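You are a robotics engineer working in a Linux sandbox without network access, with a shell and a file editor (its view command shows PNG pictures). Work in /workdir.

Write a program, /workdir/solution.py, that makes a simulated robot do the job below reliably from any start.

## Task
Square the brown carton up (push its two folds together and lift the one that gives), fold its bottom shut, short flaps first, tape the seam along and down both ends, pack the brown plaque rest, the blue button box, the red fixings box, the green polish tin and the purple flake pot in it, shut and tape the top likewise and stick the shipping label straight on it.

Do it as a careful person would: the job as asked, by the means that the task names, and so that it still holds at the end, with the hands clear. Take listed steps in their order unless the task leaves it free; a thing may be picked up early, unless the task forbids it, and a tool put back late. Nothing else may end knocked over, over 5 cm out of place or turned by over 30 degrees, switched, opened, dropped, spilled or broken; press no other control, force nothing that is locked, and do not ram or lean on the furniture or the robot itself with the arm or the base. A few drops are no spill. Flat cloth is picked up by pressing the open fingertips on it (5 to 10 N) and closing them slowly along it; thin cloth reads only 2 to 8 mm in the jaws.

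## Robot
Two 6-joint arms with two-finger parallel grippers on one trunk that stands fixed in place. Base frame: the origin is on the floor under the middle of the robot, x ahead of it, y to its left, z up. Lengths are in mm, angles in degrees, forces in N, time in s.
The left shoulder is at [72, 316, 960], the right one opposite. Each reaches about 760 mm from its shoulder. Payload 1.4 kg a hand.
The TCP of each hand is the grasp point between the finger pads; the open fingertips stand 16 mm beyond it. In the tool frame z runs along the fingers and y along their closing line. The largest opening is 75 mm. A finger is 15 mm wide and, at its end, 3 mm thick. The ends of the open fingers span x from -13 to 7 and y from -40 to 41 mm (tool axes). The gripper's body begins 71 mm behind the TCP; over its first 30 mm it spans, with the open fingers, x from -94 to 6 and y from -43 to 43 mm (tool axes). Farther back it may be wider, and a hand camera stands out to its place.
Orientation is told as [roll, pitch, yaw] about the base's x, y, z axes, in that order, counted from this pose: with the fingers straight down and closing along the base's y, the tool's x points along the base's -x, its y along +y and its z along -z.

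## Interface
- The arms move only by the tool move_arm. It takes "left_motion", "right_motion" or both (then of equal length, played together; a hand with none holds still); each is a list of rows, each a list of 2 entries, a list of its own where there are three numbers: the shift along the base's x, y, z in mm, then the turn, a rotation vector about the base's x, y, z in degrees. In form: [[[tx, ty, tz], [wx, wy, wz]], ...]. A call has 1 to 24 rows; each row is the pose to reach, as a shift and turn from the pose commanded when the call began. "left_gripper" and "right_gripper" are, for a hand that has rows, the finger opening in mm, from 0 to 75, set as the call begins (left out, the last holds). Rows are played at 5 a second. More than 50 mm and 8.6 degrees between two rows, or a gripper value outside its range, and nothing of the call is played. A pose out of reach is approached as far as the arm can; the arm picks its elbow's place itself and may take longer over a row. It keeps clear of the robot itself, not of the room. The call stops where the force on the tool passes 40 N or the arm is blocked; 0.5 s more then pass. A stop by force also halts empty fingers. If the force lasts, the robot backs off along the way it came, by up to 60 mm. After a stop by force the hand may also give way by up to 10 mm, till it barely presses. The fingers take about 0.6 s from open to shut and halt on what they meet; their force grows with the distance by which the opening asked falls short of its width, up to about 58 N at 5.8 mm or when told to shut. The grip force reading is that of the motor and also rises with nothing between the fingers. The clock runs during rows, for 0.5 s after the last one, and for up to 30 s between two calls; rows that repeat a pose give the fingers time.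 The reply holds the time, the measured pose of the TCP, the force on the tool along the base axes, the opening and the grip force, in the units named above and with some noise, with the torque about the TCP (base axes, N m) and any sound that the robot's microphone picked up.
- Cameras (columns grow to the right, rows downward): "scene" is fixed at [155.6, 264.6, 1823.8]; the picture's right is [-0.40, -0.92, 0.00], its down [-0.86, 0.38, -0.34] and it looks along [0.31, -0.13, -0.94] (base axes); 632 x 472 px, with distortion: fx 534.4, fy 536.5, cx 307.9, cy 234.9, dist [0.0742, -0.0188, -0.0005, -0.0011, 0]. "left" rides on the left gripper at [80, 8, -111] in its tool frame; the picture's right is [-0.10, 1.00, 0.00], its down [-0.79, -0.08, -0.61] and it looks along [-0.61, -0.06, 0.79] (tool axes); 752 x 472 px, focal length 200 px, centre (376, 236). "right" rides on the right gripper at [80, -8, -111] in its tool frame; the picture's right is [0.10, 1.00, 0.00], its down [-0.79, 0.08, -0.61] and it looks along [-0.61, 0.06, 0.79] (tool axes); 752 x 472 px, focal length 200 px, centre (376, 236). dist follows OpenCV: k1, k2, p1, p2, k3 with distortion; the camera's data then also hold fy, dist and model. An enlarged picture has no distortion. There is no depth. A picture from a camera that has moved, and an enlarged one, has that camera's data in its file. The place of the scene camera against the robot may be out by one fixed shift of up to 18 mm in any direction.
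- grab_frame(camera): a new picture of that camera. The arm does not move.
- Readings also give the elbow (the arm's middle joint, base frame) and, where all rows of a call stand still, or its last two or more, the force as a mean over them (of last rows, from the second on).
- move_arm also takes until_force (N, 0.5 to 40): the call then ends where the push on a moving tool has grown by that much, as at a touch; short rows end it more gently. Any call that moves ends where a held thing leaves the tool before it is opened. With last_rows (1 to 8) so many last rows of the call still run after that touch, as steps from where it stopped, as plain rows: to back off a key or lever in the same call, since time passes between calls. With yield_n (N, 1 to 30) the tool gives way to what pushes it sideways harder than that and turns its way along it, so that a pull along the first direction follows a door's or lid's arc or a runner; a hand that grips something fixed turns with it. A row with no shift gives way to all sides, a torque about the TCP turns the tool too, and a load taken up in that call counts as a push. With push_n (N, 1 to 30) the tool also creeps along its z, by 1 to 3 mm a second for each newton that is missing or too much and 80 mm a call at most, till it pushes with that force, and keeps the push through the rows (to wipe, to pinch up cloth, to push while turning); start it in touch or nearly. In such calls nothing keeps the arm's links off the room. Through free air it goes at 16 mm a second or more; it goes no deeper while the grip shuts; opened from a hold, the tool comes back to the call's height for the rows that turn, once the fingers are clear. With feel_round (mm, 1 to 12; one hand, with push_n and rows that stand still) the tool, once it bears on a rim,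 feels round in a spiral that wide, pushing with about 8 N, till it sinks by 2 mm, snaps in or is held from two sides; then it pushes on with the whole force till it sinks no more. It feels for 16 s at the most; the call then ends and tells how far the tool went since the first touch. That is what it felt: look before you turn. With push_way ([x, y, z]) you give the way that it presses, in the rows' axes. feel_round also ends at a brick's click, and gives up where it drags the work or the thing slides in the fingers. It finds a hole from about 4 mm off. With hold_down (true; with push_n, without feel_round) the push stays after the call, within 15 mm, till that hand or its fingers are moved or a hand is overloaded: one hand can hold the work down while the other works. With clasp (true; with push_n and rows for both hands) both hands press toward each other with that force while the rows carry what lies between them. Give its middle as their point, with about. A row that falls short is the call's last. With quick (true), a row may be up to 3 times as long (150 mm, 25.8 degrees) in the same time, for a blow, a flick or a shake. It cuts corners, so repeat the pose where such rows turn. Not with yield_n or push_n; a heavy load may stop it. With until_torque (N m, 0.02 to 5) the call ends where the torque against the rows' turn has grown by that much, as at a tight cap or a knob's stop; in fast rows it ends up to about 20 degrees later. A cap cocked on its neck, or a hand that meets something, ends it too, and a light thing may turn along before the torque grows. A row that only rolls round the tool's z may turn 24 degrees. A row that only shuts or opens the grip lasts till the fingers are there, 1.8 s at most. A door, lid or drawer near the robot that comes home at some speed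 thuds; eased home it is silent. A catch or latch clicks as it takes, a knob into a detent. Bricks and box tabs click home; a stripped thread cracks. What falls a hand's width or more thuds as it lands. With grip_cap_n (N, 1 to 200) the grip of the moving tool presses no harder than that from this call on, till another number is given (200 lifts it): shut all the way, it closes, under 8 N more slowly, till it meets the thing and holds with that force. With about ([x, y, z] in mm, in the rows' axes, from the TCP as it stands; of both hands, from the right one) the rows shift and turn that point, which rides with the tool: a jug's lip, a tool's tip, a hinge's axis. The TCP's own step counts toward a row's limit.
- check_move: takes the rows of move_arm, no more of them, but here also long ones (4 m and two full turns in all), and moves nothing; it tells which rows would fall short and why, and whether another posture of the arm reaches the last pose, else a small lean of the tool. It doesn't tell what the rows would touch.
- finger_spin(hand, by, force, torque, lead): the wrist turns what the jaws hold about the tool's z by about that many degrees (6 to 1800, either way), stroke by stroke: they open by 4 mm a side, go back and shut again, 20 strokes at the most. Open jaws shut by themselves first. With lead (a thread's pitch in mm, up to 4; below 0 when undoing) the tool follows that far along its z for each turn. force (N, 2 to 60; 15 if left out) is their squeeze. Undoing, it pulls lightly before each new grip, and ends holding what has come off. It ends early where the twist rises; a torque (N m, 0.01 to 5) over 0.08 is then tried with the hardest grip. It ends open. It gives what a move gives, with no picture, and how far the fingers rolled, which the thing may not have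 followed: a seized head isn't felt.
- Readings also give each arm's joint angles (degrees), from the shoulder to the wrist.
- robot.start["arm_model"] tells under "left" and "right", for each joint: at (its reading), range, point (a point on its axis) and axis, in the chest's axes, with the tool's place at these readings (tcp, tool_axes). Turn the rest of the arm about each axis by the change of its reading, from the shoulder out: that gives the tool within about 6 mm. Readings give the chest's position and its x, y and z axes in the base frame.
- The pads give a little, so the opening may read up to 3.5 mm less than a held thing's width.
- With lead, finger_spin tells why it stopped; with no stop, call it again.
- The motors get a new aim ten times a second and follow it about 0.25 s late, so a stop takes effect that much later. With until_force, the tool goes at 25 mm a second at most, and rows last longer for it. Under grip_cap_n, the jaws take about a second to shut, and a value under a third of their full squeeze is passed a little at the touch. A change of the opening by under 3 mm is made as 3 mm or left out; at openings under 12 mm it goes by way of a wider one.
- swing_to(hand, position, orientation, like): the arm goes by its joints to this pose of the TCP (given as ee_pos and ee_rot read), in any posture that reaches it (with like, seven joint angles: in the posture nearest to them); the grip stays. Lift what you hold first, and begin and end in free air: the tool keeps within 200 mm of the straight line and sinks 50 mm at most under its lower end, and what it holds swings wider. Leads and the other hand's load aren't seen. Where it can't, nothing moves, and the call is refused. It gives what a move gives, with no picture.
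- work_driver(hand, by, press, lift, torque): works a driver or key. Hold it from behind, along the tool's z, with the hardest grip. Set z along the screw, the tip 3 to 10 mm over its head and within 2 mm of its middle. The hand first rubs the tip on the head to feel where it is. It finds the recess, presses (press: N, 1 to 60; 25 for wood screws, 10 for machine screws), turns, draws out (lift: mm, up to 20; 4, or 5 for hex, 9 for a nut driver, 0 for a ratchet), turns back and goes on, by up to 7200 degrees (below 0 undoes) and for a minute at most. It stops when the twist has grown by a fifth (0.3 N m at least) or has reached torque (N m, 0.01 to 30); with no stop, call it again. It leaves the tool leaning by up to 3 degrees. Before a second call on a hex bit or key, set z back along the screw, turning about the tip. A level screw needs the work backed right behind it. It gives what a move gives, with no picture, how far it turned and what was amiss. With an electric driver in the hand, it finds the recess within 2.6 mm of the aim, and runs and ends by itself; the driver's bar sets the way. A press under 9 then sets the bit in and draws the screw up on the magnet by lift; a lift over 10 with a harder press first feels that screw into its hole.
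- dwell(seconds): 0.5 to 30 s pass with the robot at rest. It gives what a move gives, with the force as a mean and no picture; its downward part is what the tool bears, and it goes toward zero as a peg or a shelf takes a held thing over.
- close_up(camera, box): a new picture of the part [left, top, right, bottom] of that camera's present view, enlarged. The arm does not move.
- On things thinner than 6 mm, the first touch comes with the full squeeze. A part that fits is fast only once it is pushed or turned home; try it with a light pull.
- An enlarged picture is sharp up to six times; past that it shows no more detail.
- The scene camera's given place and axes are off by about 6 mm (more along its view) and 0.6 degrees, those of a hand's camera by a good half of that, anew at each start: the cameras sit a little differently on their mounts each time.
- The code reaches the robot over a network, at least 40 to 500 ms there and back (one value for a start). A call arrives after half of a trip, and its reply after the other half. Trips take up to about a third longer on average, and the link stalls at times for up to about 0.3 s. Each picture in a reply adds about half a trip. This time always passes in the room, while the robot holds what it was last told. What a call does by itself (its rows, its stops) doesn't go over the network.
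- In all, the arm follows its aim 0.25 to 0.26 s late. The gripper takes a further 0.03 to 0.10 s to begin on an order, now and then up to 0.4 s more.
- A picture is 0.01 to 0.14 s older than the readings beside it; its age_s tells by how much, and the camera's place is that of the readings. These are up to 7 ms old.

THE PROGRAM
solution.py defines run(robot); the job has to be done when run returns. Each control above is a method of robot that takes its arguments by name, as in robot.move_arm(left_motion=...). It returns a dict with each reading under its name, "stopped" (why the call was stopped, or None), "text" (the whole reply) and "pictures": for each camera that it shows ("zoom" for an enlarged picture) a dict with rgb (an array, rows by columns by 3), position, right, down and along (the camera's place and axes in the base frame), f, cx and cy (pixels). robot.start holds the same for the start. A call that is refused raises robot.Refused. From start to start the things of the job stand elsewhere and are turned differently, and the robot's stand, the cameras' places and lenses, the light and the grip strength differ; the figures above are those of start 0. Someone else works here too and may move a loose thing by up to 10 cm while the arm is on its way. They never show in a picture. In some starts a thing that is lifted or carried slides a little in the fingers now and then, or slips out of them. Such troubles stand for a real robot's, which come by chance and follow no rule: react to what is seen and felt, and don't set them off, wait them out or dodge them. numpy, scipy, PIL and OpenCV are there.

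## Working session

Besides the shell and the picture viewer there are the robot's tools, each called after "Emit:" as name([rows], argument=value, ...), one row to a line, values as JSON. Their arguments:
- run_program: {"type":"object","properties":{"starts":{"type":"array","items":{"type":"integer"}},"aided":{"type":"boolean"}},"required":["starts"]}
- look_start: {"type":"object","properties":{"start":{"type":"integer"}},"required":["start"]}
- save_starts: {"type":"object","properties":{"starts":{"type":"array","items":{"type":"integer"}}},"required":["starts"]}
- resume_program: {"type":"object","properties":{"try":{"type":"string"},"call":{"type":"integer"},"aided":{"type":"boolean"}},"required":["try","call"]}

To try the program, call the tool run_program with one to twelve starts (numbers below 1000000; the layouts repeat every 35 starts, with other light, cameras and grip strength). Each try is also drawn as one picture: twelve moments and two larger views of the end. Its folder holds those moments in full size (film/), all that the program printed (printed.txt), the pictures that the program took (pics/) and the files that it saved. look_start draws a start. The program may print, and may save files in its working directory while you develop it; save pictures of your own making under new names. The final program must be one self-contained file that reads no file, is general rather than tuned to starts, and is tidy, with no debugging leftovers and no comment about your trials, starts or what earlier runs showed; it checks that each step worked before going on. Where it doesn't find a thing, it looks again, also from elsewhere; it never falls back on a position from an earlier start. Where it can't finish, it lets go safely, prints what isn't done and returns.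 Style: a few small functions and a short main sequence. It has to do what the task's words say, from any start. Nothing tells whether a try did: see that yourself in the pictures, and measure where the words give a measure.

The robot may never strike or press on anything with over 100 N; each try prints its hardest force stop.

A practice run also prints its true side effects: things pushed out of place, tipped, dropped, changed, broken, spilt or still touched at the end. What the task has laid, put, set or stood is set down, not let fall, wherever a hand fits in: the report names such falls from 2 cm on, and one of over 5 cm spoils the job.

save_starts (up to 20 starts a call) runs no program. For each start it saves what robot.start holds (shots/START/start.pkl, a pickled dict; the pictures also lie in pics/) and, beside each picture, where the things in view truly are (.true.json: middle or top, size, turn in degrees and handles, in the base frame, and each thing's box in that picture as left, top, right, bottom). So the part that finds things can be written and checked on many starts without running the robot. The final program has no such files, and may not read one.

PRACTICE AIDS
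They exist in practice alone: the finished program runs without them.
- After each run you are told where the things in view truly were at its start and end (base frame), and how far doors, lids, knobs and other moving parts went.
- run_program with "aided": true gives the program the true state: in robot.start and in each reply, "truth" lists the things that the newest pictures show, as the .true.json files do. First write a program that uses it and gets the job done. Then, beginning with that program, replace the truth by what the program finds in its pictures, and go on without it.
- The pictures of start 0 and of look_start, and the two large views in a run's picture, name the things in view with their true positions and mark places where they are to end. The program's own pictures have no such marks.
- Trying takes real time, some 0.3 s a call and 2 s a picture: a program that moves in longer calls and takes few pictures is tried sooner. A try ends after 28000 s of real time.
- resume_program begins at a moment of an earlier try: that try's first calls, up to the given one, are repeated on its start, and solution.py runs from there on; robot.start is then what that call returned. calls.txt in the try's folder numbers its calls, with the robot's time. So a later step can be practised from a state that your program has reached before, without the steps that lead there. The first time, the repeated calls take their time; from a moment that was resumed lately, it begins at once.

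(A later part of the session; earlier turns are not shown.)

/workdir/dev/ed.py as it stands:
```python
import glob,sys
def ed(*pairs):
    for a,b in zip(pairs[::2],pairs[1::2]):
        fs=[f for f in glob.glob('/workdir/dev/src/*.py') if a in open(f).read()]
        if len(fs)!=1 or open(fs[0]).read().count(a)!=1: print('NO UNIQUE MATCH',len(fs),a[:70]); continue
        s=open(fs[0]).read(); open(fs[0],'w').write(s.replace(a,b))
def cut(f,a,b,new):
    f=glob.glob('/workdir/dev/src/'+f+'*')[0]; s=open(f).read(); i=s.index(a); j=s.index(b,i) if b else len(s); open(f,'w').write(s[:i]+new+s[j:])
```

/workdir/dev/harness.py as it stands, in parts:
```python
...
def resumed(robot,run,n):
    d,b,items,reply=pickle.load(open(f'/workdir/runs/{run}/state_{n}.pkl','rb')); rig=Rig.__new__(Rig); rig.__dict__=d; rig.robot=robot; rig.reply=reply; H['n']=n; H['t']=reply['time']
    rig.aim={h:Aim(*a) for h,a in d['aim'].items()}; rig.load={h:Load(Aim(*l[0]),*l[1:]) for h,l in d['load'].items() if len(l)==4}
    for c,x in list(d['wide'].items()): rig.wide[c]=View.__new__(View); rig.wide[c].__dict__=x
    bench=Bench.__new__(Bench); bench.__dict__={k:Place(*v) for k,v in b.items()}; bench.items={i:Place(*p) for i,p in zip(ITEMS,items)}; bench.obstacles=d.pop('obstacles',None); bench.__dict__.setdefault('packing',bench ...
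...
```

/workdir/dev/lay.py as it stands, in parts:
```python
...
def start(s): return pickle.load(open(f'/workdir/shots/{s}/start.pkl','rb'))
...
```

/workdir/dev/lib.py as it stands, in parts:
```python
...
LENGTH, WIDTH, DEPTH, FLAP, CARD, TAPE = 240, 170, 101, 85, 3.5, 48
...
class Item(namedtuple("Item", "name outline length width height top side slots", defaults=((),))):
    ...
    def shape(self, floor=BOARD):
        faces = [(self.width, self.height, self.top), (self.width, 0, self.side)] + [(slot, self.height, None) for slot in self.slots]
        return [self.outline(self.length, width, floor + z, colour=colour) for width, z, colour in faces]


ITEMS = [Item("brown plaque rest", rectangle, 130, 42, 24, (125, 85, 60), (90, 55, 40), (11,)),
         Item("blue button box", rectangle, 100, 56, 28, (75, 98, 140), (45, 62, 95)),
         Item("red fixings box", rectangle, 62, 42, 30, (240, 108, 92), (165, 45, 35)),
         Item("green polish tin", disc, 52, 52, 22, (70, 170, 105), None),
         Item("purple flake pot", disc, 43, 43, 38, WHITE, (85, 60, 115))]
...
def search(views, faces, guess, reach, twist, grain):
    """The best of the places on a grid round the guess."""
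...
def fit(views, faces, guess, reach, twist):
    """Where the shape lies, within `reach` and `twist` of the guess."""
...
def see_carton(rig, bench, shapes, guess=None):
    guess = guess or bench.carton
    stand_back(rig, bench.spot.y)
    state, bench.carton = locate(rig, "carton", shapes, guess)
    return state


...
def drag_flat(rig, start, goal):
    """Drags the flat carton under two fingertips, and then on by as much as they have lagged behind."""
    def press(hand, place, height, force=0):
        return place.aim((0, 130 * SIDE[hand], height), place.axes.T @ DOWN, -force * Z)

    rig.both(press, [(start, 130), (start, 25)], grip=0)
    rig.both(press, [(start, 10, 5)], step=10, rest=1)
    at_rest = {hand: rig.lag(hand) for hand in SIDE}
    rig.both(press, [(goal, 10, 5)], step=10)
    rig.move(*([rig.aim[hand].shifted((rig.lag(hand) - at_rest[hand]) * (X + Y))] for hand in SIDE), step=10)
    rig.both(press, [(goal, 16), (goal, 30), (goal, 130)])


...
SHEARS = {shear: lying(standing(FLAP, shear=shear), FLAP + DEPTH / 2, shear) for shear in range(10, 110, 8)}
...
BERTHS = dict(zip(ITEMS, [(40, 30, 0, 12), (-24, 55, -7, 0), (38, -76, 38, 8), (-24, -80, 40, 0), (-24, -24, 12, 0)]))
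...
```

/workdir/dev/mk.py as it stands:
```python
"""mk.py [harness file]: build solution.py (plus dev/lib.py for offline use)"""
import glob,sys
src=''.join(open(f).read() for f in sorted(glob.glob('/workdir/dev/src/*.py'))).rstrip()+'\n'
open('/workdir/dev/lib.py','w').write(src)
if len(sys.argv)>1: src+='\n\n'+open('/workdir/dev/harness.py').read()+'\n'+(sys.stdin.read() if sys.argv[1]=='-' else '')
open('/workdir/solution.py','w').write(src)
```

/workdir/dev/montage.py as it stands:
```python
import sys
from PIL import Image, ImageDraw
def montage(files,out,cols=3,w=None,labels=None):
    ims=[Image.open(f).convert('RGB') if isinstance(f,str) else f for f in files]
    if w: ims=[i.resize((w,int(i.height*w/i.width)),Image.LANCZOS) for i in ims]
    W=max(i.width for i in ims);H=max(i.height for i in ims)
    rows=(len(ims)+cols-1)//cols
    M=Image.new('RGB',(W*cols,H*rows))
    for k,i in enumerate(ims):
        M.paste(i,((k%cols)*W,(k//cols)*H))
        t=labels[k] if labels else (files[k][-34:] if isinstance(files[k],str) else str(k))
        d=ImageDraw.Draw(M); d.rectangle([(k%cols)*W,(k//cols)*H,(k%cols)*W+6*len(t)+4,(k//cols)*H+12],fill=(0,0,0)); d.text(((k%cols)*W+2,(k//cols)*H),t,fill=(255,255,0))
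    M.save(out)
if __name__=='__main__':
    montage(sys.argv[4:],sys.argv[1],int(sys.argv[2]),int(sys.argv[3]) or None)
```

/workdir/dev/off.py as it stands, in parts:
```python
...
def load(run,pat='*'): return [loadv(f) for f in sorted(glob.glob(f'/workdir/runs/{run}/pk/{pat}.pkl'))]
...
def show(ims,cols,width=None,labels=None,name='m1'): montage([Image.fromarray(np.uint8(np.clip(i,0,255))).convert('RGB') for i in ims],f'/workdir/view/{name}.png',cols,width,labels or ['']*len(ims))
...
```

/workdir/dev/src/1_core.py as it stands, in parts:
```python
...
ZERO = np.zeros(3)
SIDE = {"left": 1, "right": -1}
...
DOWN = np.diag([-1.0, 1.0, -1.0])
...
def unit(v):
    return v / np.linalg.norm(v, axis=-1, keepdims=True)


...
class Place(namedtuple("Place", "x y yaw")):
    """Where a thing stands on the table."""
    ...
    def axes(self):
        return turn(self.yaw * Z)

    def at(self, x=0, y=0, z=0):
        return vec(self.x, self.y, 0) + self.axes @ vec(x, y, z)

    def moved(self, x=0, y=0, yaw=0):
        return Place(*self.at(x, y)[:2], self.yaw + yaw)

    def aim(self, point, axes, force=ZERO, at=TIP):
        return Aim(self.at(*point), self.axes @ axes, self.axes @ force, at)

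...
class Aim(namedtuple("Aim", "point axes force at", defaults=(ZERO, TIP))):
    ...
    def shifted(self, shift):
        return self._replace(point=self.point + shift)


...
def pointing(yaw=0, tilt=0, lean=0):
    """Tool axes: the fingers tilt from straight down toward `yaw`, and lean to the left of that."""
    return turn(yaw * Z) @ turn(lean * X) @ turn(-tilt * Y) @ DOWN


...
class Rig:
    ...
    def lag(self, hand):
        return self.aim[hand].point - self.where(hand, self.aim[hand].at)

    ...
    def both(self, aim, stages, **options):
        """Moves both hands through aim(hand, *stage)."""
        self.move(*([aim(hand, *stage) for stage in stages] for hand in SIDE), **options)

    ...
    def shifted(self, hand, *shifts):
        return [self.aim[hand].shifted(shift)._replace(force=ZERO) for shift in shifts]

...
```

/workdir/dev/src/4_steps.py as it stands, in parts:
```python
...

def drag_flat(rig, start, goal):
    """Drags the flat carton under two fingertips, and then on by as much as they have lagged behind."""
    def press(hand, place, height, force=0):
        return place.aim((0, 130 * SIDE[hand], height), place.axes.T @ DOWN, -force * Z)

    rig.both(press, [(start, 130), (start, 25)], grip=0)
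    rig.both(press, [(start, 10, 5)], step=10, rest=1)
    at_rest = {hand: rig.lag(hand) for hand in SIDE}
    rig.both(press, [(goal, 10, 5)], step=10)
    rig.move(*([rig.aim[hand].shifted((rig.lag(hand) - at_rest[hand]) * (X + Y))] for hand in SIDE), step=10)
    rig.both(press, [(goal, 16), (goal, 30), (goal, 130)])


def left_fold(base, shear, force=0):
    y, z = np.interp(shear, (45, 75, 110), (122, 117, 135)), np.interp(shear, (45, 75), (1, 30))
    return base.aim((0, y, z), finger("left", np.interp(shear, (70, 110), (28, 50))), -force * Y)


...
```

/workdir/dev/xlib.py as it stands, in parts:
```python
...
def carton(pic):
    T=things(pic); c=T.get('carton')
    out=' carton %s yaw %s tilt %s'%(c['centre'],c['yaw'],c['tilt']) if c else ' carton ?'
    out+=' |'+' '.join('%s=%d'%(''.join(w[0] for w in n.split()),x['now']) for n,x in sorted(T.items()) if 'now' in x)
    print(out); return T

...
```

```bash
cd /workdir; cat runs/082_start49/log.txt | grep -v stand_back | cut -c1-170
```

```text
== 40 t46 real 40 square_up
SEE 44 t50 carton 2 [348.5 -30.    0.2] off [-7.4  0.   1.4] s1.04 cpu1
    . 45 t57 drag_flat:864 l [346  20  29] e[-3  5  4] F[-1  0  1] w0 r [ 343 -245   29] e[-6  0  4] F[0 0 0] w0
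    . 46 t58 drag_flat:865 l [344  21   8] e[-4  6 -2] F[-2  2 12] w0 r [ 345 -244   12] e[-5  1  2] F[ 2  0 15] w0
    . 47 t60 drag_flat:867 l [312  28   8] e[ 22 -10  -2] F[ 8  0 14] w0 r [ 329 -234   11] e[ 39 -12   1] F[ 8 -5 25] w0
    . 48 t62 drag_flat:868 l [286  42   8] e[ 23 -12  -2] F[ 6  0 16] w0 r [ 293 -220   10] e[ 46 -12   0] F[ 9 -7 25] w0
    . 49 t64 drag_flat:869 l [294  35 124] e[ 4 -3 -6] F[ 1  0 -1] w0 r [ 296 -220  126] e[ 6  2 -4] F[-1  1  0] w0
SEE 53 t67 carton 2 [302.9 -10.4   1.8] off [12.9 -4.   1.8] s0.99 cpu1
    . 54 t73 drag_flat:864 l [295  40  29] e[-6  6  4] F[0 1 1] w0 r [ 302 -224   28] e[-8  1  3] F[ 0 -1  1] w0
    . 55 t75 drag_flat:865 l [297  41   9] e[-4  6 -1] F[ 0  1 11] w0 r [ 305 -225   13] e[-5  0  3] F[ 0  0 15] w0
    . 56 t76 drag_flat:867 l [295  40   9] e[ 5  1 -1] F[ 4  0 16] w0 r [ 300 -223   12] e[10 -2  2] F[ 4 -2 24] w0
    . 57 t77 drag_flat:868 l [293  40   9] e[11 -4 -1] F[ 5  0 17] w0 r [ 297 -223   12] e[22 -4  2] F[ 5 -3 28] w0
    . 58 t79 drag_flat:869 l [295  36 126] e[ 5 -3 -4] F[ 1  0 -1] w0 r [ 297 -221  126] e[ 7  1 -4] F[ 0  0 -1] w0
SEE 62 t82 carton 2 [302.3 -11.    0.8] off [12.3 -4.6  0.8] s0.97 cpu1
    . 63 t88 prise:888 l [296 125  34] e[-5  3  3] F[0 0 1] w0 r [ 302 -317   33] e[-5  0  3] F[0 0 1] w0
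    . 64 t90 prise:889 l [297 120   0] e[-4 -2  7] F[-3  6 22] w0 r [ 303 -313   -2] e[-3  4  6] F[-4  6 25] w0
    . 65 t92 prise:893 l [301 103   5] e[ 1 -8  5] F[-2  8 -1] w0 r [ 304 -306    1] e[-3  0  0] F[  1 -10   0] w0
    . 66 t94 prise:893 l [303 101   6] e[ 2 -9  5] F[-1 24 -1] w0 r [ 305 -299   13] e[-2  5 -2] F[  2 -25  -1] w0
    . 67 t98 prise:896 l [301 111   4] e[ 1  1 -3] F[ 1  3 -3] w0 r [ 304 -178  149] e[-1 -1 -1] F[-2 -3  1] w0
    . 68 t101 prise:897 l [308 124 108] e[ 8 -2 -2] F[ 0  0 -1] w0 r [ 314 -314  142] e[ 7  1 -4] F[ 0  0 -2] w0
SEE 72 t104 carton 18 [305.6  -6.5   0.3] off [ 3.3  4.5 -0.5] s0.78 cpu5
    . 73 t112 overbend:908 r [ 330 -371  368] e[ 0 -2 -2] F[ 1 -2  2] w40
    . 74 t116 overbend:909 l [296 119   1] e[-9  3  0] F[-4  6 10] w0 r [ 302 -248   58] e[-5 -1 -1] F[ 2 -1 -1] w40
    . 75 t120 overbend:912 l [346  39  26] e[ 0  2 -4] F[0 1 0] w0 r [ 343 -123  168] e[-3 13  1] F[ 0  1 10] w41
    . 76 t122 overbend:914 l [351 205 154] e[ 5 -2 -6] F[ 1  0 -1] w0 r [ 343 -116  159] e[-3  6 -2] F[-1  0  6] w40
    . 77 t124 overbend:915 r [344 -69 127] e[-3  5 -1] F[-2 -1  5] w40
    . 78 t130 overbend:916
    . 79 t134 overbend:917 r [ 350 -277  220] e[ 4 -1 -1] F[-2  1 -1] w40
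SEE 83 t136 carton 90 [ 349.1 -107.9   -2.5] off [ 3.1 -9.5 -2.5] s0.82 cpu10
== 83 t136 real 129 end
```

```bash
cd /workdir/dev; python - <<E
from ed import *
ed('''place.axes.T @ DOWN, -force * Z)''','''pointing(-place.yaw, 14), -force * Z)''')
E
python mk.py - <<E
def main(robot):
    rig,bench=resumed(robot,'079_start49',40)
    g=bench.carton.moved(y=WIDTH/2)
    for goal in (bench.flat,Place(380,-115,3),bench.flat):
        see_carton(rig,bench,{2:SHEARS[2]},g)
        drag_flat(rig,bench.carton.moved(y=-WIDTH/2),goal); g=goal.moved(y=WIDTH/2)
    see_carton(rig,bench,{2:SHEARS[2]},g)
E
```

```text
(no output)
```

Emit:
resume_program(try="079_start49", call=40)

```text
start 49: the program ran to its end; ended at 61 s after 8 calls; force stops 0; side effects: carton back is still touched; carton left is still touched; picture: runs/083_start49/film.png
truly, at the start (base frame, mm): brown carton middle [377.0, -25.0, 742.0], turned -90.0 degrees; brown plaque rest middle [433.0, 152.0, 767.0], turned 171.0 degrees; brown carton inside top [332.0, -25.0, 828.0], turned -90.0 degrees; blue button box middle [513.0, 383.0, 769.0], turned 171.0 degrees; red fixings box middle [416.0, 311.0, 770.0], turned 171.0 degrees; green polish tin middle [484.0, 220.0, 766.0], turned 171.0 degrees; purple flake pot middle [520.0, 293.0, 774.0], turned 172.0 degrees; shipping label middle [353.0, -535.0, 830.0], turned -94.0 degrees; label feeder middle [379.0, -537.0, 792.0], turned -94.0 degrees; red tape gun middle [406.0, -381.0, 784.0], turned -4.0 degrees; packing board middle [403.0, -466.0, 747.0], turned -94.0 degrees; brown carton right bottom flap middle [287.0, -230.0, 745.0], turned to -0.0 degrees (shut 90.0, open 0.0); brown carton right wall middle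 [377.0, -230.0, 745.0], turned to 2.0 degrees (shut 90.0, open 0.0); brown carton back bottom flap middle [283.0, -195.0, 752.0], turned to 0.0 degrees (shut 90.0, open 0.0); brown carton back wall middle [377.0, -195.0, 752.0], turned to 178.0 degrees (shut 90.0, open 0.0); order board middle [462.0, 279.0, 747.0], turned 171.0 degrees
truly, at the end (base frame, mm): brown carton middle [351.0, -12.0, 742.0], turned -88.0 degrees; brown plaque rest middle [433.0, 152.0, 767.0], turned 171.0 degrees; brown carton inside top [306.0, -14.0, 828.0], turned -88.0 degrees; blue button box middle [513.0, 383.0, 769.0], turned 171.0 degrees; red fixings box middle [416.0, 311.0, 770.0], turned 171.0 degrees; green polish tin middle [484.0, 220.0, 766.0], turned 171.0 degrees; purple flake pot middle [520.0, 293.0, 774.0], turned 172.0 degrees; shipping label middle [353.0, -535.0, 830.0], turned -94.0 degrees; brown carton left wall middle [349.0, 23.0, 748.0], turned to 2.0 degrees (shut 90.0, open 0.0); brown carton back wall middle [358.0, -181.0, 751.0], turned to 178.0 degrees (shut 90.0, open 0.0); brown carton left bottom flap middle [259.0, 20.0, 748.0], turned to 0.0 degrees (shut 90.0, open 0.0); brown carton back bottom flap middle [264.0, -185.0, 751.0], turned to 0.0 degrees (shut 90.0, open 0.0); brown carton front bottom flap middle [257.0, -16.0, 742.0], turned to 0.1 degrees (shut 90.0, open 0.0); brown carton left top flap middle [439.0, 27.0, 748.0], turned to 0.0 degrees (shut 90.0, open 0.0); brown carton back top flap middle [452.0, -178.0, 751.0], turned to 0.0 degrees (shut 90.0, open 0.0); brown carton front top flap middle [444.0, -8.0, 742.0], turned to 0.0 degrees (shut 90.0, open 0.0)
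truly, parts that move: brown carton right bottom flap turns from 90 (shut) to 0 (open) degrees: -0 at the start, -0 to -0 on the way, -0 at the end; brown carton right wall turns from 90 (shut) to 0 (open) degrees: 2 at the start, 2 to 2 on the way, 2 at the end; brown carton back bottom flap turns from 90 (shut) to 0 (open) degrees: 0 at the start, 0 to 0 on the way, 0 at the end; brown carton back wall turns from 90 (shut) to 0 (open) degrees: 178 at the start, 178 to 178 on the way, 178 at the end; brown carton back top flap turns from 90 (shut) to 0 (open) degrees: 0 at the start, 0 to 0 on the way, 0 at the end; brown carton front bottom flap turns from 90 (shut) to 0 (open) degrees: 0 at the start, 0 to 0.1 on the way, 0.1 at the end; brown carton left wall turns from 90 (shut) to 0 (open) degrees: 2 at the start, 2 to 2 on the way, 2 at the end; brown carton left bottom flap turns from 90 (shut) to 0 (open) degrees: 0 at the start, 0 to 0 on the way, 0 at the end
```

```bash
cd /workdir; cat runs/083_start49/log.txt | grep -v stand_back | cut -c1-170
```

```text
SEE 44 t50 carton 2 [347.9 -31.2   0.3] off [-8.  -1.2  1.5] s1.01 cpu1
    . 45 t56 drag_flat:864 l [343  18  25] e[-4  4  0] F[-1  0  1] w0 r [ 340 -246   25] e[-9  0  0] F[0 0 0] w0
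    . 46 t58 drag_flat:865 l [341  19   8] e[-6  5 -2] F[-3  2 18] w0 r [ 340 -245   12] e[-9  1  2] F[-3  0 28] w0
    . 47 t60 drag_flat:867 l [309  29  11] e[ 19 -10   1] F[ 5 -1 11] w0 r [ 320 -229   14] e[30 -8  4] F[ 6 -4 14] w0
  NOTE 48 ["left hand out of reach, approached as far as the arm can: row 1 (row 1: the arm would meet the robot's body; short by 5.0 mm and 0.0 degrees)", "right hand ou
    . 48 t61 drag_flat:868 l [308  30  11] e[ 43 -24   1] F[ 5 -1 12] w0 r [ 318 -229   14] e[ 67 -16   4] F[ 6 -5 13] w0
EXC Stopped('a pose is out of reach') ['run:1500', 'main:1519', 'drag_flat:868', 'move:346', 'play:326', 'check:331']
== 48 t61 real 12 end
```

```bash
cd /workdir/dev; python - <<E
from ed import *
ed('''pointing(-place.yaw, 14), -force * Z)''','''pointing(-place.yaw, 4), -force * Z)''',
'''    rig.both(press, [(start, 10, 5)], step=10, rest=1)
''','''    rig.both(press, [(start, 11), (start, 10, 4)], step=7, rest=1)
''','''[(goal, 10, 5)], step=10)''','''[(goal, 10, 4)], step=10)''',
'''(rig.lag(hand) - at_rest[hand]) * (X + Y))''','''(rig.lag(hand) - at_rest[hand]).clip(-15, 15) * (X + Y))''')
E
python mk.py - <<E
def main(robot):
    rig,bench=resumed(robot,'079_start49',40)
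    g=bench.carton.moved(y=WIDTH/2)
    for goal in (bench.flat,Place(380,-115,3),bench.flat):
        see_carton(rig,bench,{2:SHEARS[2]},g)
        drag_flat(rig,bench.carton.moved(y=-WIDTH/2),goal); g=goal.moved(y=WIDTH/2)
    see_carton(rig,bench,{2:SHEARS[2]},g)
E
```

```text
(no output)
```

Emit:
resume_program(try="079_start49", call=40)

```text
start 49: the program ran to its end; ended at 101 s after 31 calls; force stops 0; side effects: none; picture: runs/084_start49/film.png
truly, at the start (base frame, mm): brown carton middle [377.0, -25.0, 742.0], turned -90.0 degrees; brown plaque rest middle [433.0, 152.0, 767.0], turned 171.0 degrees; brown carton inside top [332.0, -25.0, 828.0], turned -90.0 degrees; blue button box middle [513.0, 383.0, 769.0], turned 171.0 degrees; red fixings box middle [416.0, 311.0, 770.0], turned 171.0 degrees; green polish tin middle [484.0, 220.0, 766.0], turned 171.0 degrees; purple flake pot middle [520.0, 293.0, 774.0], turned 172.0 degrees; shipping label middle [353.0, -535.0, 830.0], turned -94.0 degrees; label feeder middle [379.0, -537.0, 792.0], turned -94.0 degrees; red tape gun middle [406.0, -381.0, 784.0], turned -4.0 degrees; packing board middle [403.0, -466.0, 747.0], turned -94.0 degrees; brown carton right bottom flap middle [287.0, -230.0, 745.0], turned to -0.0 degrees (shut 90.0, open 0.0); brown carton right wall middle [377.0, -230.0, 745.0], turned to 2.0 degrees (shut 90.0, open 0.0); brown carton back bottom flap middle [283.0, -195.0, 752.0], turned to 0.0 degrees (shut 90.0, open 0.0); brown carton back wall middle [377.0, -195.0, 752.0], turned to 178.0 degrees (shut 90.0, open 0.0); order board middle [462.0, 279.0, 747.0], turned 171.0 degrees
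truly, at the end (base frame, mm): brown carton middle [337.0, -5.0, 742.0], turned -91.0 degrees; brown plaque rest middle [433.0, 152.0, 767.0], turned 171.0 degrees; brown carton inside top [293.0, -4.0, 828.0], turned -91.0 degrees; blue button box middle [513.0, 383.0, 769.0], turned 171.0 degrees; red fixings box middle [416.0, 311.0, 770.0], turned 171.0 degrees; green polish tin middle [484.0, 220.0, 766.0], turned 171.0 degrees; purple flake pot middle [520.0, 293.0, 774.0], turned 172.0 degrees; shipping label middle [353.0, -535.0, 830.0], turned -94.0 degrees; red tape gun middle [406.0, -381.0, 784.0], turned -4.0 degrees; label feeder middle [379.0, -537.0, 792.0], turned -94.0 degrees; packing board middle [403.0, -466.0, 747.0], turned -94.0 degrees; brown carton left wall middle [338.0, 30.0, 749.0], turned to 2.0 degrees (shut 90.0, open 0.0); order board middle [462.0, 279.0, 747.0], turned 171.0 degrees; brown carton left bottom flap middle [248.0, 32.0, 749.0], turned to 0.0 degrees (shut 90.0, open 0.0); brown carton left top flap middle [428.0, 27.0, 749.0], turned to 0.0 degrees (shut 90.0, open 0.0); brown carton right top flap middle [422.0, -213.0, 745.0], turned to 0.0 degrees (shut 90.0, open 0.0)
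truly, parts that move: brown carton right bottom flap turns from 90 (shut) to 0 (open) degrees: -0 at the start, -0 to -0 on the way, 0 at the end; brown carton right wall turns from 90 (shut) to 0 (open) degrees: 2 at the start, 2 to 2 on the way, 2 at the end; brown carton back bottom flap turns from 90 (shut) to 0 (open) degrees: 0 at the start, 0 to 0 on the way, 0 at the end; brown carton back wall turns from 90 (shut) to 0 (open) degrees: 178 at the start, 178 to 178 on the way, 178 at the end; brown carton back top flap turns from 90 (shut) to 0 (open) degrees: 0 at the start, 0 to 0 on the way, 0 at the end; brown carton front bottom flap turns from 90 (shut) to 0 (open) degrees: 0 at the start, 0 to 0.1 on the way, 0.1 at the end; brown carton left wall turns from 90 (shut) to 0 (open) degrees: 2 at the start, 2 to 2 on the way, 2 at the end; brown carton left bottom flap turns from 90 (shut) to 0 (open) degrees: 0 at the start, 0 to 0 on the way, 0 at the end
```

```bash
cd /workdir; cat runs/084_start49/log.txt | grep -v stand_back | cut -c1-170
```

```text
SEE 44 t50 carton 2 [347.9 -31.2   0.3] off [-8.  -1.2  1.5] s1.01 cpu1
    . 45 t57 drag_flat:864 l [344  18  28] e[-3  4  3] F[-1  0  1] w0 r [ 342 -245   28] e[-7  1  3] F[0 0 0] w0
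    . 46 t59 drag_flat:865 l [345  16   9] e[-2  3 -1] F[ 0  0 10] w0 r [ 345 -245   12] e[-4  2  2] F[-1  0 15] w0
    . 47 t61 drag_flat:867 l [310  26  10] e[ 20 -13   0] F[ 7 -1 11] w0 r [ 326 -231   12] e[ 36 -10   2] F[ 6 -4 20] w0
    . 48 t62 drag_flat:868 l [301  33   9] e[ 26 -21  -1] F[ 5 -3 11] w0 r [ 316 -225   12] e[ 41 -15   2] F[ 8 -7 22] w0
    . 49 t64 drag_flat:869 l [295  36 126] e[ 5 -3 -4] F[ 1  0 -1] w0 r [ 295 -220  127] e[ 5  2 -3] F[-1  0  0] w0
SEE 53 t67 carton 2 [310.9 -13.8  -0.1] off [20.9 -7.4 -0.1] s1.08 cpu1
    . 54 t73 drag_flat:864 l [303  37  29] e[-8  5  4] F[0 1 1] w0 r [ 302 -229   27] e[-8  0  2] F[ 0 -1  1] w0
    . 55 t75 drag_flat:865 l [307  34  11] e[-4  2  1] F[ 0  2 11] w0 r [ 306 -229   12] e[-4  0  2] F[-1  0 18] w0
    . 56 t77 drag_flat:867 l [357  22   9] e[-16   7  -1] F[-6  1  8] w0 r [ 361 -242   12] e[-26   3   2] F[-6  1 11] w0
    . 57 t78 drag_flat:868 l [368  19   9] e[-18   9  -1] F[-6  3  8] w0 r [ 376 -245   11] e[-26   2   1] F[-8  0 10] w0
    . 58 t80 drag_flat:869 l [377  10 126] e[ 4 -5 -4] F[ 1  0 -1] w0 r [ 393 -242  126] e[ 7  3 -4] F[ 0  0 -1] w0
SEE 62 t83 carton 2 [371.7 -27.9   2.5] off [-3.9  2.2 -0.5] s0.87 cpu1
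    . 63 t89 drag_flat:864 l [365  21  30] e[-5  4  5] F[0 0 1] w0 r [ 373 -243   28] e[-8 -1  3] F[0 0 1] w0
    . 64 t91 drag_flat:865 l [367  18   9] e[-2  1 -1] F[ 3 -2 12] w0 r [ 377 -243   11] e[-4  0  1] F[ 2  1 16] w0
    . 65 t94 drag_flat:867 l [314  30   9] e[24 -9 -1] F[ 7  0 15] w0 r [ 332 -229   12] e[42 -7  2] F[ 7 -4 20] w0
    . 66 t95 drag_flat:868 l [304  34   9] e[ 29 -15  -1] F[ 7  0 12] w0 r [ 318 -225   12] e[ 43 -11   2] F[ 8 -6 22] w0
    . 67 t96 drag_flat:869 l [296  34 124] e[ 6 -4 -6] F[ 0 -1 -1] w0 r [ 297 -221  126] e[ 7  1 -4] F[ 0  0 -1] w0
SEE 71 t100 carton 2 [312.  -11.5  -1.2] off [22.  -5.1 -1.2] s0.96 cpu1
== 71 t100 real 56 end
```

```bash
cd /workdir/dev; python - <<E
from ed import *
cut('4','def drag_flat','def left_fold','''def drag_flat(rig, start, goal):
    """Sets two fingertips on the flat carton and drags it, aiming beyond the goal as the soft arms lag."""
    def press(hand, place, height, force=0):
        return place.aim((0, 130 * SIDE[hand], height), pointing(-place.yaw, 4), -force * Z).shifted(-at_touch[hand])

    at_touch = dict.fromkeys(SIDE, ZERO)
    rig.both(press, [(start, 130), (start, 25)], grip=0)
    rig.both(press, [(start, 3)], step=8, rest=1)
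    at_touch = {hand: rig.lag(hand) for hand in SIDE}
    beyond = Place(*(goal.at() + 14 * unit(goal.at() - start.at()))[:2], goal.yaw)
    rig.both(press, [(start, 3, 3), (beyond, 3, 3), (beyond, 3, 3), (goal, 10)], step=10)
    rig.both(press, [(goal, 130)])


''')
E
grep -n -A3 'rig.both(press, \[(goal, 130)\])' src/4_steps.py
python mk.py - <<E
def main(robot):
    rig,bench=resumed(robot,'079_start49',40)
    g=bench.carton.moved(y=WIDTH/2)
    for goal in (bench.flat,Place(380,-115,3),bench.flat):
        see_carton(rig,bench,{2:SHEARS[2]},g)
        drag_flat(rig,bench.carton.moved(y=-WIDTH/2),goal); g=goal.moved(y=WIDTH/2)
    see_carton(rig,bench,{2:SHEARS[2]},g)
E
```

```text
71:    rig.both(press, [(goal, 130)])
72-
73-
74-def left_fold(base, shear, force=0):
```

Emit:
resume_program(try="079_start49", call=40)

```text
start 49: the program ran to its end; ended at 99 s after 28 calls; force stops 0; side effects: none; picture: runs/085_start49/film.png
truly, at the start (base frame, mm): brown carton middle [377.0, -25.0, 742.0], turned -90.0 degrees; brown plaque rest middle [433.0, 152.0, 767.0], turned 171.0 degrees; brown carton inside top [332.0, -25.0, 828.0], turned -90.0 degrees; blue button box middle [513.0, 383.0, 769.0], turned 171.0 degrees; red fixings box middle [416.0, 311.0, 770.0], turned 171.0 degrees; green polish tin middle [484.0, 220.0, 766.0], turned 171.0 degrees; purple flake pot middle [520.0, 293.0, 774.0], turned 172.0 degrees; shipping label middle [353.0, -535.0, 830.0], turned -94.0 degrees; label feeder middle [379.0, -537.0, 792.0], turned -94.0 degrees; red tape gun middle [406.0, -381.0, 784.0], turned -4.0 degrees; packing board middle [403.0, -466.0, 747.0], turned -94.0 degrees; brown carton right bottom flap middle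 [287.0, -230.0, 745.0], turned to -0.0 degrees (shut 90.0, open 0.0); brown carton right wall middle [377.0, -230.0, 745.0], turned to 2.0 degrees (shut 90.0, open 0.0); brown carton back bottom flap middle [283.0, -195.0, 752.0], turned to 0.0 degrees (shut 90.0, open 0.0); brown carton back wall middle [377.0, -195.0, 752.0], turned to 178.0 degrees (shut 90.0, open 0.0); order board middle [462.0, 279.0, 747.0], turned 171.0 degrees
truly, at the end (base frame, mm): brown carton middle [328.0, -3.0, 742.0], turned -91.0 degrees; brown plaque rest middle [433.0, 152.0, 767.0], turned 171.0 degrees; brown carton inside top [284.0, -2.0, 828.0], turned -91.0 degrees; blue button box middle [513.0, 383.0, 769.0], turned 171.0 degrees; red fixings box middle [416.0, 311.0, 770.0], turned 171.0 degrees; green polish tin middle [484.0, 220.0, 766.0], turned 171.0 degrees; purple flake pot middle [520.0, 293.0, 774.0], turned 172.0 degrees; shipping label middle [353.0, -535.0, 830.0], turned -94.0 degrees; red tape gun middle [406.0, -381.0, 784.0], turned -4.0 degrees; label feeder middle [379.0, -537.0, 792.0], turned -94.0 degrees; packing board middle [403.0, -466.0, 747.0], turned -94.0 degrees; brown carton left wall middle [329.0, 32.0, 749.0], turned to 2.0 degrees (shut 90.0, open 0.0); order board middle [462.0, 279.0, 747.0], turned 171.0 degrees; brown carton left top flap middle [419.0, 30.0, 749.0], turned to 0.0 degrees (shut 90.0, open 0.0); brown carton right top flap middle [414.0, -210.0, 745.0], turned to -0.0 degrees (shut 90.0, open 0.0); brown carton left bottom flap middle [239.0, 34.0, 749.0], turned to 0.0 degrees (shut 90.0, open 0.0)
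truly, parts that move: brown carton right bottom flap turns from 90 (shut) to 0 (open) degrees: -0 at the start, -0 to 0.1 on the way, 0.1 at the end; brown carton right wall turns from 90 (shut) to 0 (open) degrees: 2 at the start, 2 to 2 on the way, 2 at the end; brown carton back bottom flap turns from 90 (shut) to 0 (open) degrees: 0 at the start, 0 to 0 on the way, 0 at the end; brown carton back wall turns from 90 (shut) to 0 (open) degrees: 178 at the start, 178 to 178 on the way, 178 at the end; brown carton back top flap turns from 90 (shut) to 0 (open) degrees: 0 at the start, 0 to 0 on the way, 0 at the end; brown carton front bottom flap turns from 90 (shut) to 0 (open) degrees: 0 at the start, 0 to 0.1 on the way, 0.1 at the end; brown carton left wall turns from 90 (shut) to 0 (open) degrees: 2 at the start, 2 to 2 on the way, 2 at the end; brown carton left bottom flap turns from 90 (shut) to 0 (open) degrees: 0 at the start, 0 to 0 on the way, 0 at the end
```

```bash
cd /workdir; cat runs/085_start49/log.txt | grep -v stand_back | cut -c1-170
```

```text
SEE 44 t50 carton 2 [348.5 -30.    0.2] off [-7.4  0.   1.4] s1.04 cpu1
    . 45 t56 drag_flat:865 l [345  20  28] e[-4  5  3] F[-1  0  1] w0 r [ 343 -245   28] e[-6  0  3] F[0 0 0] w0
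    . 46 t58 drag_flat:866 l [347  17  11] e[-2  2  8] F[ 0  0 12] w0 r [ 346 -245   10] e[-3  0  7] F[ 0  0 21] w0
    . 47 t61 drag_flat:869 l [291  39  18] e[ 3 -2  0] F[-2  2  0] w0 r [ 288 -223   16] e[ 1 -2 -1] F[-1  0 -1] w0
    . 48 t62 drag_flat:870 l [295  36 133] e[ 7 -4 -5] F[-1 -1 -1] w0 r [ 295 -219  132] e[ 9  2 -5] F[ 0 -1 -1] w0
SEE 52 t66 carton 2 [301.9 -11.   -0.8] off [11.9 -4.6 -0.8] s0.95 cpu1
    . 53 t72 drag_flat:865 l [299  37  28] e[-3  3  3] F[0 1 1] w0 r [ 289 -227   28] e[-9 -1  3] F[ 1 -1  2] w0
    . 54 t73 drag_flat:866 l [300  35  11] e[-3  1  8] F[-1  3 18] w0 r [ 293 -227   11] e[-6 -1  8] F[ 0 -1 29] w0
    . 55 t77 drag_flat:869 l [367  16  16] e[-4  0 -2] F[ 3 -1 -2] w0 r [ 378 -245   17] e[-3  0 -1] F[ 3  0 -2] w0
    . 56 t78 drag_flat:870 l [375  12 135] e[ 4 -4 -3] F[ 0 -1 -1] w0 r [ 388 -242  135] e[ 7  3 -3] F[ 0  0 -1] w0
SEE 60 t82 carton 2 [374.4 -29.5   1.4] off [-1.2  0.6 -1.6] s0.93 cpu1
    . 61 t88 drag_flat:865 l [368  19  31] e[-6  3  6] F[1 0 0] w0 r [ 373 -243   29] e[-7  1  4] F[0 0 0] w0
    . 62 t89 drag_flat:866 l [371  17  11] e[-3  2  8] F[-2  2  9] w0 r [ 377 -243   10] e[-2  1  7] F[ 0  0 18] w0
    . 63 t93 drag_flat:869 l [291  39  18] e[ 3 -1  0] F[-2  2  1] w0 r [ 291 -221   17] e[ 3 -1  0] F[-2  0  1] w0
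    . 64 t95 drag_flat:870 l [293  36 134] e[ 6 -4 -4] F[ 0  0 -2] w0 r [ 294 -220  135] e[ 6  0 -2] F[ 0  0 -1] w0
SEE 68 t98 carton 2 [304.1 -10.4  -1. ] off [14.1 -4.  -1. ] s0.94 cpu1
== 68 t98 real 44 end
```

```bash
cd /workdir/dev; python - <<E
from ed import *
ed('[(start, 3)], step=8','[(start, 5)], step=8','[(start, 3, 3), (beyond, 3, 3), (beyond, 3, 3), (goal, 10)]','[(start, 5, 3), (beyond, 5, 3), (beyond, 5, 3), (goal, 12)]','goal.at() + 14 * unit','goal.at() + 16 * unit')
E
python mk.py; cat off.py; cat > pb.py <<'E'
"""items inside carton benchmark"""
from off import *
import re
from multiprocessing import Pool
def one(d):
    t=open(d+'/log.txt').read(); run=d.split('/')[-1]
    m=re.search(r'== \d+ [^\n]* pack\n((?:.|\n)*?)== \d+ [^\n]*shut_top',t)
    if not m: return None
    ns=[int(x) for x in re.findall(r'SEE (\d+) t\d+ carton -',m[1])]
    out=[]; ims=[]
    for n in (ns[0],ns[-1]):
        F=pickle.load(open(f'{d}/pk/{n:03d}.fit','rb')); pl=Place(*F[6]); V=[load(run,'%03d_*'%k)[0] for k in F[0]]
        out.append([fit(V[:1],it.shape(2*CARD)[:1],pl.moved(*BERTHS[it][:2],90),25,10*bool(it.twist)).score for it in ITEMS])
    return run,out,[v.rgb for v in V]
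R=[r for r in Pool(8).map(one,sorted(glob.glob('/workdir/runs/07[359]_*'))) if r]
for run,o,_ in R: print(run,np.round(o[0],2).tolist(),np.round(o[1],2).tolist())
show([im for r in R[-12::3] for im in r[2]],3,500)
E
python pb.py
```

```text
import sys,os,glob,pickle,time,types; sys.path.insert(0,'/workdir/dev')
import lib
from lib import *
from PIL import Image
from montage import montage
np.set_printoptions(precision=1,suppress=True,linewidth=170)
def loadv(f):
    v=View.__new__(View); v.__dict__=pickle.load(open(f,'rb')); v.rgb=cv2.imdecode(v.rgb,1); return v
def load(run,pat='*'): return [loadv(f) for f in sorted(glob.glob(f'/workdir/runs/{run}/pk/{pat}.pkl'))]
def surveyed(run,fresh=False):
    d=f'/workdir/runs/{run}/'; rig=Rig(types.SimpleNamespace(start=pickle.load(open(d+'start.pkl','rb')))); V=load(run)[:26]
    if fresh or not os.path.exists(d+'ba.pkl'): P=adjust(rig,V); pickle.dump((rig.errors,P),open(d+'ba.pkl','wb'))
    rig.errors,P=pickle.load(open(d+'ba.pkl','rb'))
    for v in V: v.eye,v.axes=rig.camera_pose(v.camera,v.joints,rig.errors[v.camera])
    T={}
    for v in V: T.update(v.truth)
    return rig,V,P,T
def show(ims,cols,width=None,labels=None,name='m1'): montage([Image.fromarray(np.uint8(np.clip(i,0,255))).convert('RGB') for i in ims],f'/workdir/view/{name}.png',cols,width,labels or ['']*len(ims))
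RUNS=['043_start%d'%s for s in (0,2,3,4,6,11,15,22,29,33)]
073_start21 [0.14, 0.04, 0.02, 0.03, 0.41] [0.15, 0.28, 0.07, 0.31, 0.3]
073_start23 [0.2, 0.02, 0.08, 0.03, 0.24] [0.52, 0.27, 0.45, 0.01, 0.08]
073_start24 [0.57, 0.01, 0.13, 0.01, 0.28] [0.85, 0.42, 1.4, 0.07, 0.17]
073_start26 [0.08, 0.16, 0.03, 0.05, 0.36] [0.07, 0.18, 0.08, 0.05, 0.36]
073_start27 [0.56, 0.05, 0.32, 0.01, 0.21] [0.85, 0.07, 0.65, 0.1, 0.21]
073_start28 [0.55, 0.01, 0.21, 0.0, 0.28] [0.89, 0.26, 0.31, 0.09, 2.07]
073_start29 [0.62, 0.02, 0.13, 0.01, 0.33] [0.9, 0.99, 1.63, 0.64, 2.38]
073_start30 [0.63, 0.01, 0.19, 0.01, 0.27] [1.21, 0.41, 1.35, 0.33, 0.55]
073_start31 [0.39, 0.02, 0.16, 0.01, 0.25] [0.37, 0.04, 1.15, 0.28, 0.97]
075_start10 [0.5, 0.02, 0.06, 0.01, 0.39] [0.98, 1.31, 0.05, 0.01, 1.13]
075_start13 [0.6, 0.05, 0.21, 0.01, 0.25] [1.11, 0.52, 0.46, 0.19, 1.36]
075_start15 [0.31, 0.15, 0.05, 0.03, 0.45] [0.31, 0.15, 0.05, 0.04, 0.44]
075_start2 [0.55, 0.0, 0.1, 0.0, 0.02] [0.58, 0.0, 0.1, 0.0, 0.04]
075_start22 [0.33, 0.0, 0.04, 0.0, 0.02] [0.34, 0.0, 0.17, 0.0, 0.05]
075_start25 [0.57, 0.02, 0.16, 0.01, 0.17] [1.19, 0.54, 1.67, 0.48, 1.47]
075_start32 [0.47, 0.06, 0.17, 0.05, 0.29] [0.78, 0.16, 0.1, 0.05, 0.18]
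075_start34 [0.48, 0.04, 0.2, 0.02, 0.11] [0.75, 0.71, 0.15, 0.02, 0.24]
075_start4 [0.52, 0.03, 0.11, 0.01, 0.32] [0.7, 0.34, 0.41, 0.01, 0.09]
075_start6 [0.48, 0.01, 0.14, 0.01, 0.34] [0.9, 0.38, 1.13, 0.36, 0.46]
075_start8 [0.6, 0.23, 0.16, 0.03, 0.31] [0.79, 0.23, 1.55, 1.0, 0.3]
075_start9 [0.1, 0.1, 0.1, 0.04, 0.3] [0.09, 0.1, 0.03, 0.04, 0.31]
079_start35 [0.39, 0.25, 0.14, 0.05, 0.25] [0.2, 0.25, 1.56, 0.62, 0.26]
079_start36 [0.47, 0.06, 0.04, 0.04, 0.34] [0.79, 0.7, 0.03, 0.04, 0.11]
079_start38 [0.45, 0.0, 0.1, 0.0, 0.02] [0.45, 0.0, 0.07, 0.0, 0.02]
079_start40 [0.46, 0.02, 0.15, 0.03, 0.14] [0.67, 0.55, 1.14, 0.14, 1.5]
079_start42 [0.5, 0.03, 0.14, 0.01, 0.3] [0.98, 0.69, 1.65, 0.63, 1.72]
079_start46 [0.38, 0.03, 0.1, 0.02, 0.29] [0.73, 0.52, 1.52, 0.04, 1.0]
079_start47 [0.25, 0.06, 0.13, 0.01, 0.25] [0.22, 0.06, 1.46, 0.23, 0.48]
079_start49 [0.67, 0.01, 0.18, 0.03, 0.13] [0.8, 0.16, 0.3, 0.04, 0.14]
079_start51 [0.57, 0.02, 0.04, 0.01, 0.34] [0.91, 0.15, 0.19, 0.02, 0.55]
079_start52 [0.43, 0.03, 0.11, 0.01, 0.43] [0.76, 0.94, 0.59, 0.16, 1.69]
079_start53 [0.21, 0.13, 0.03, 0.03, 0.24] [0.23, 0.13, 0.03, 0.03, 0.25]
079_start54 [0.41, 0.02, 0.14, 0.02, 0.31] [0.57, 0.31, 0.36, 0.1, 1.23]
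```

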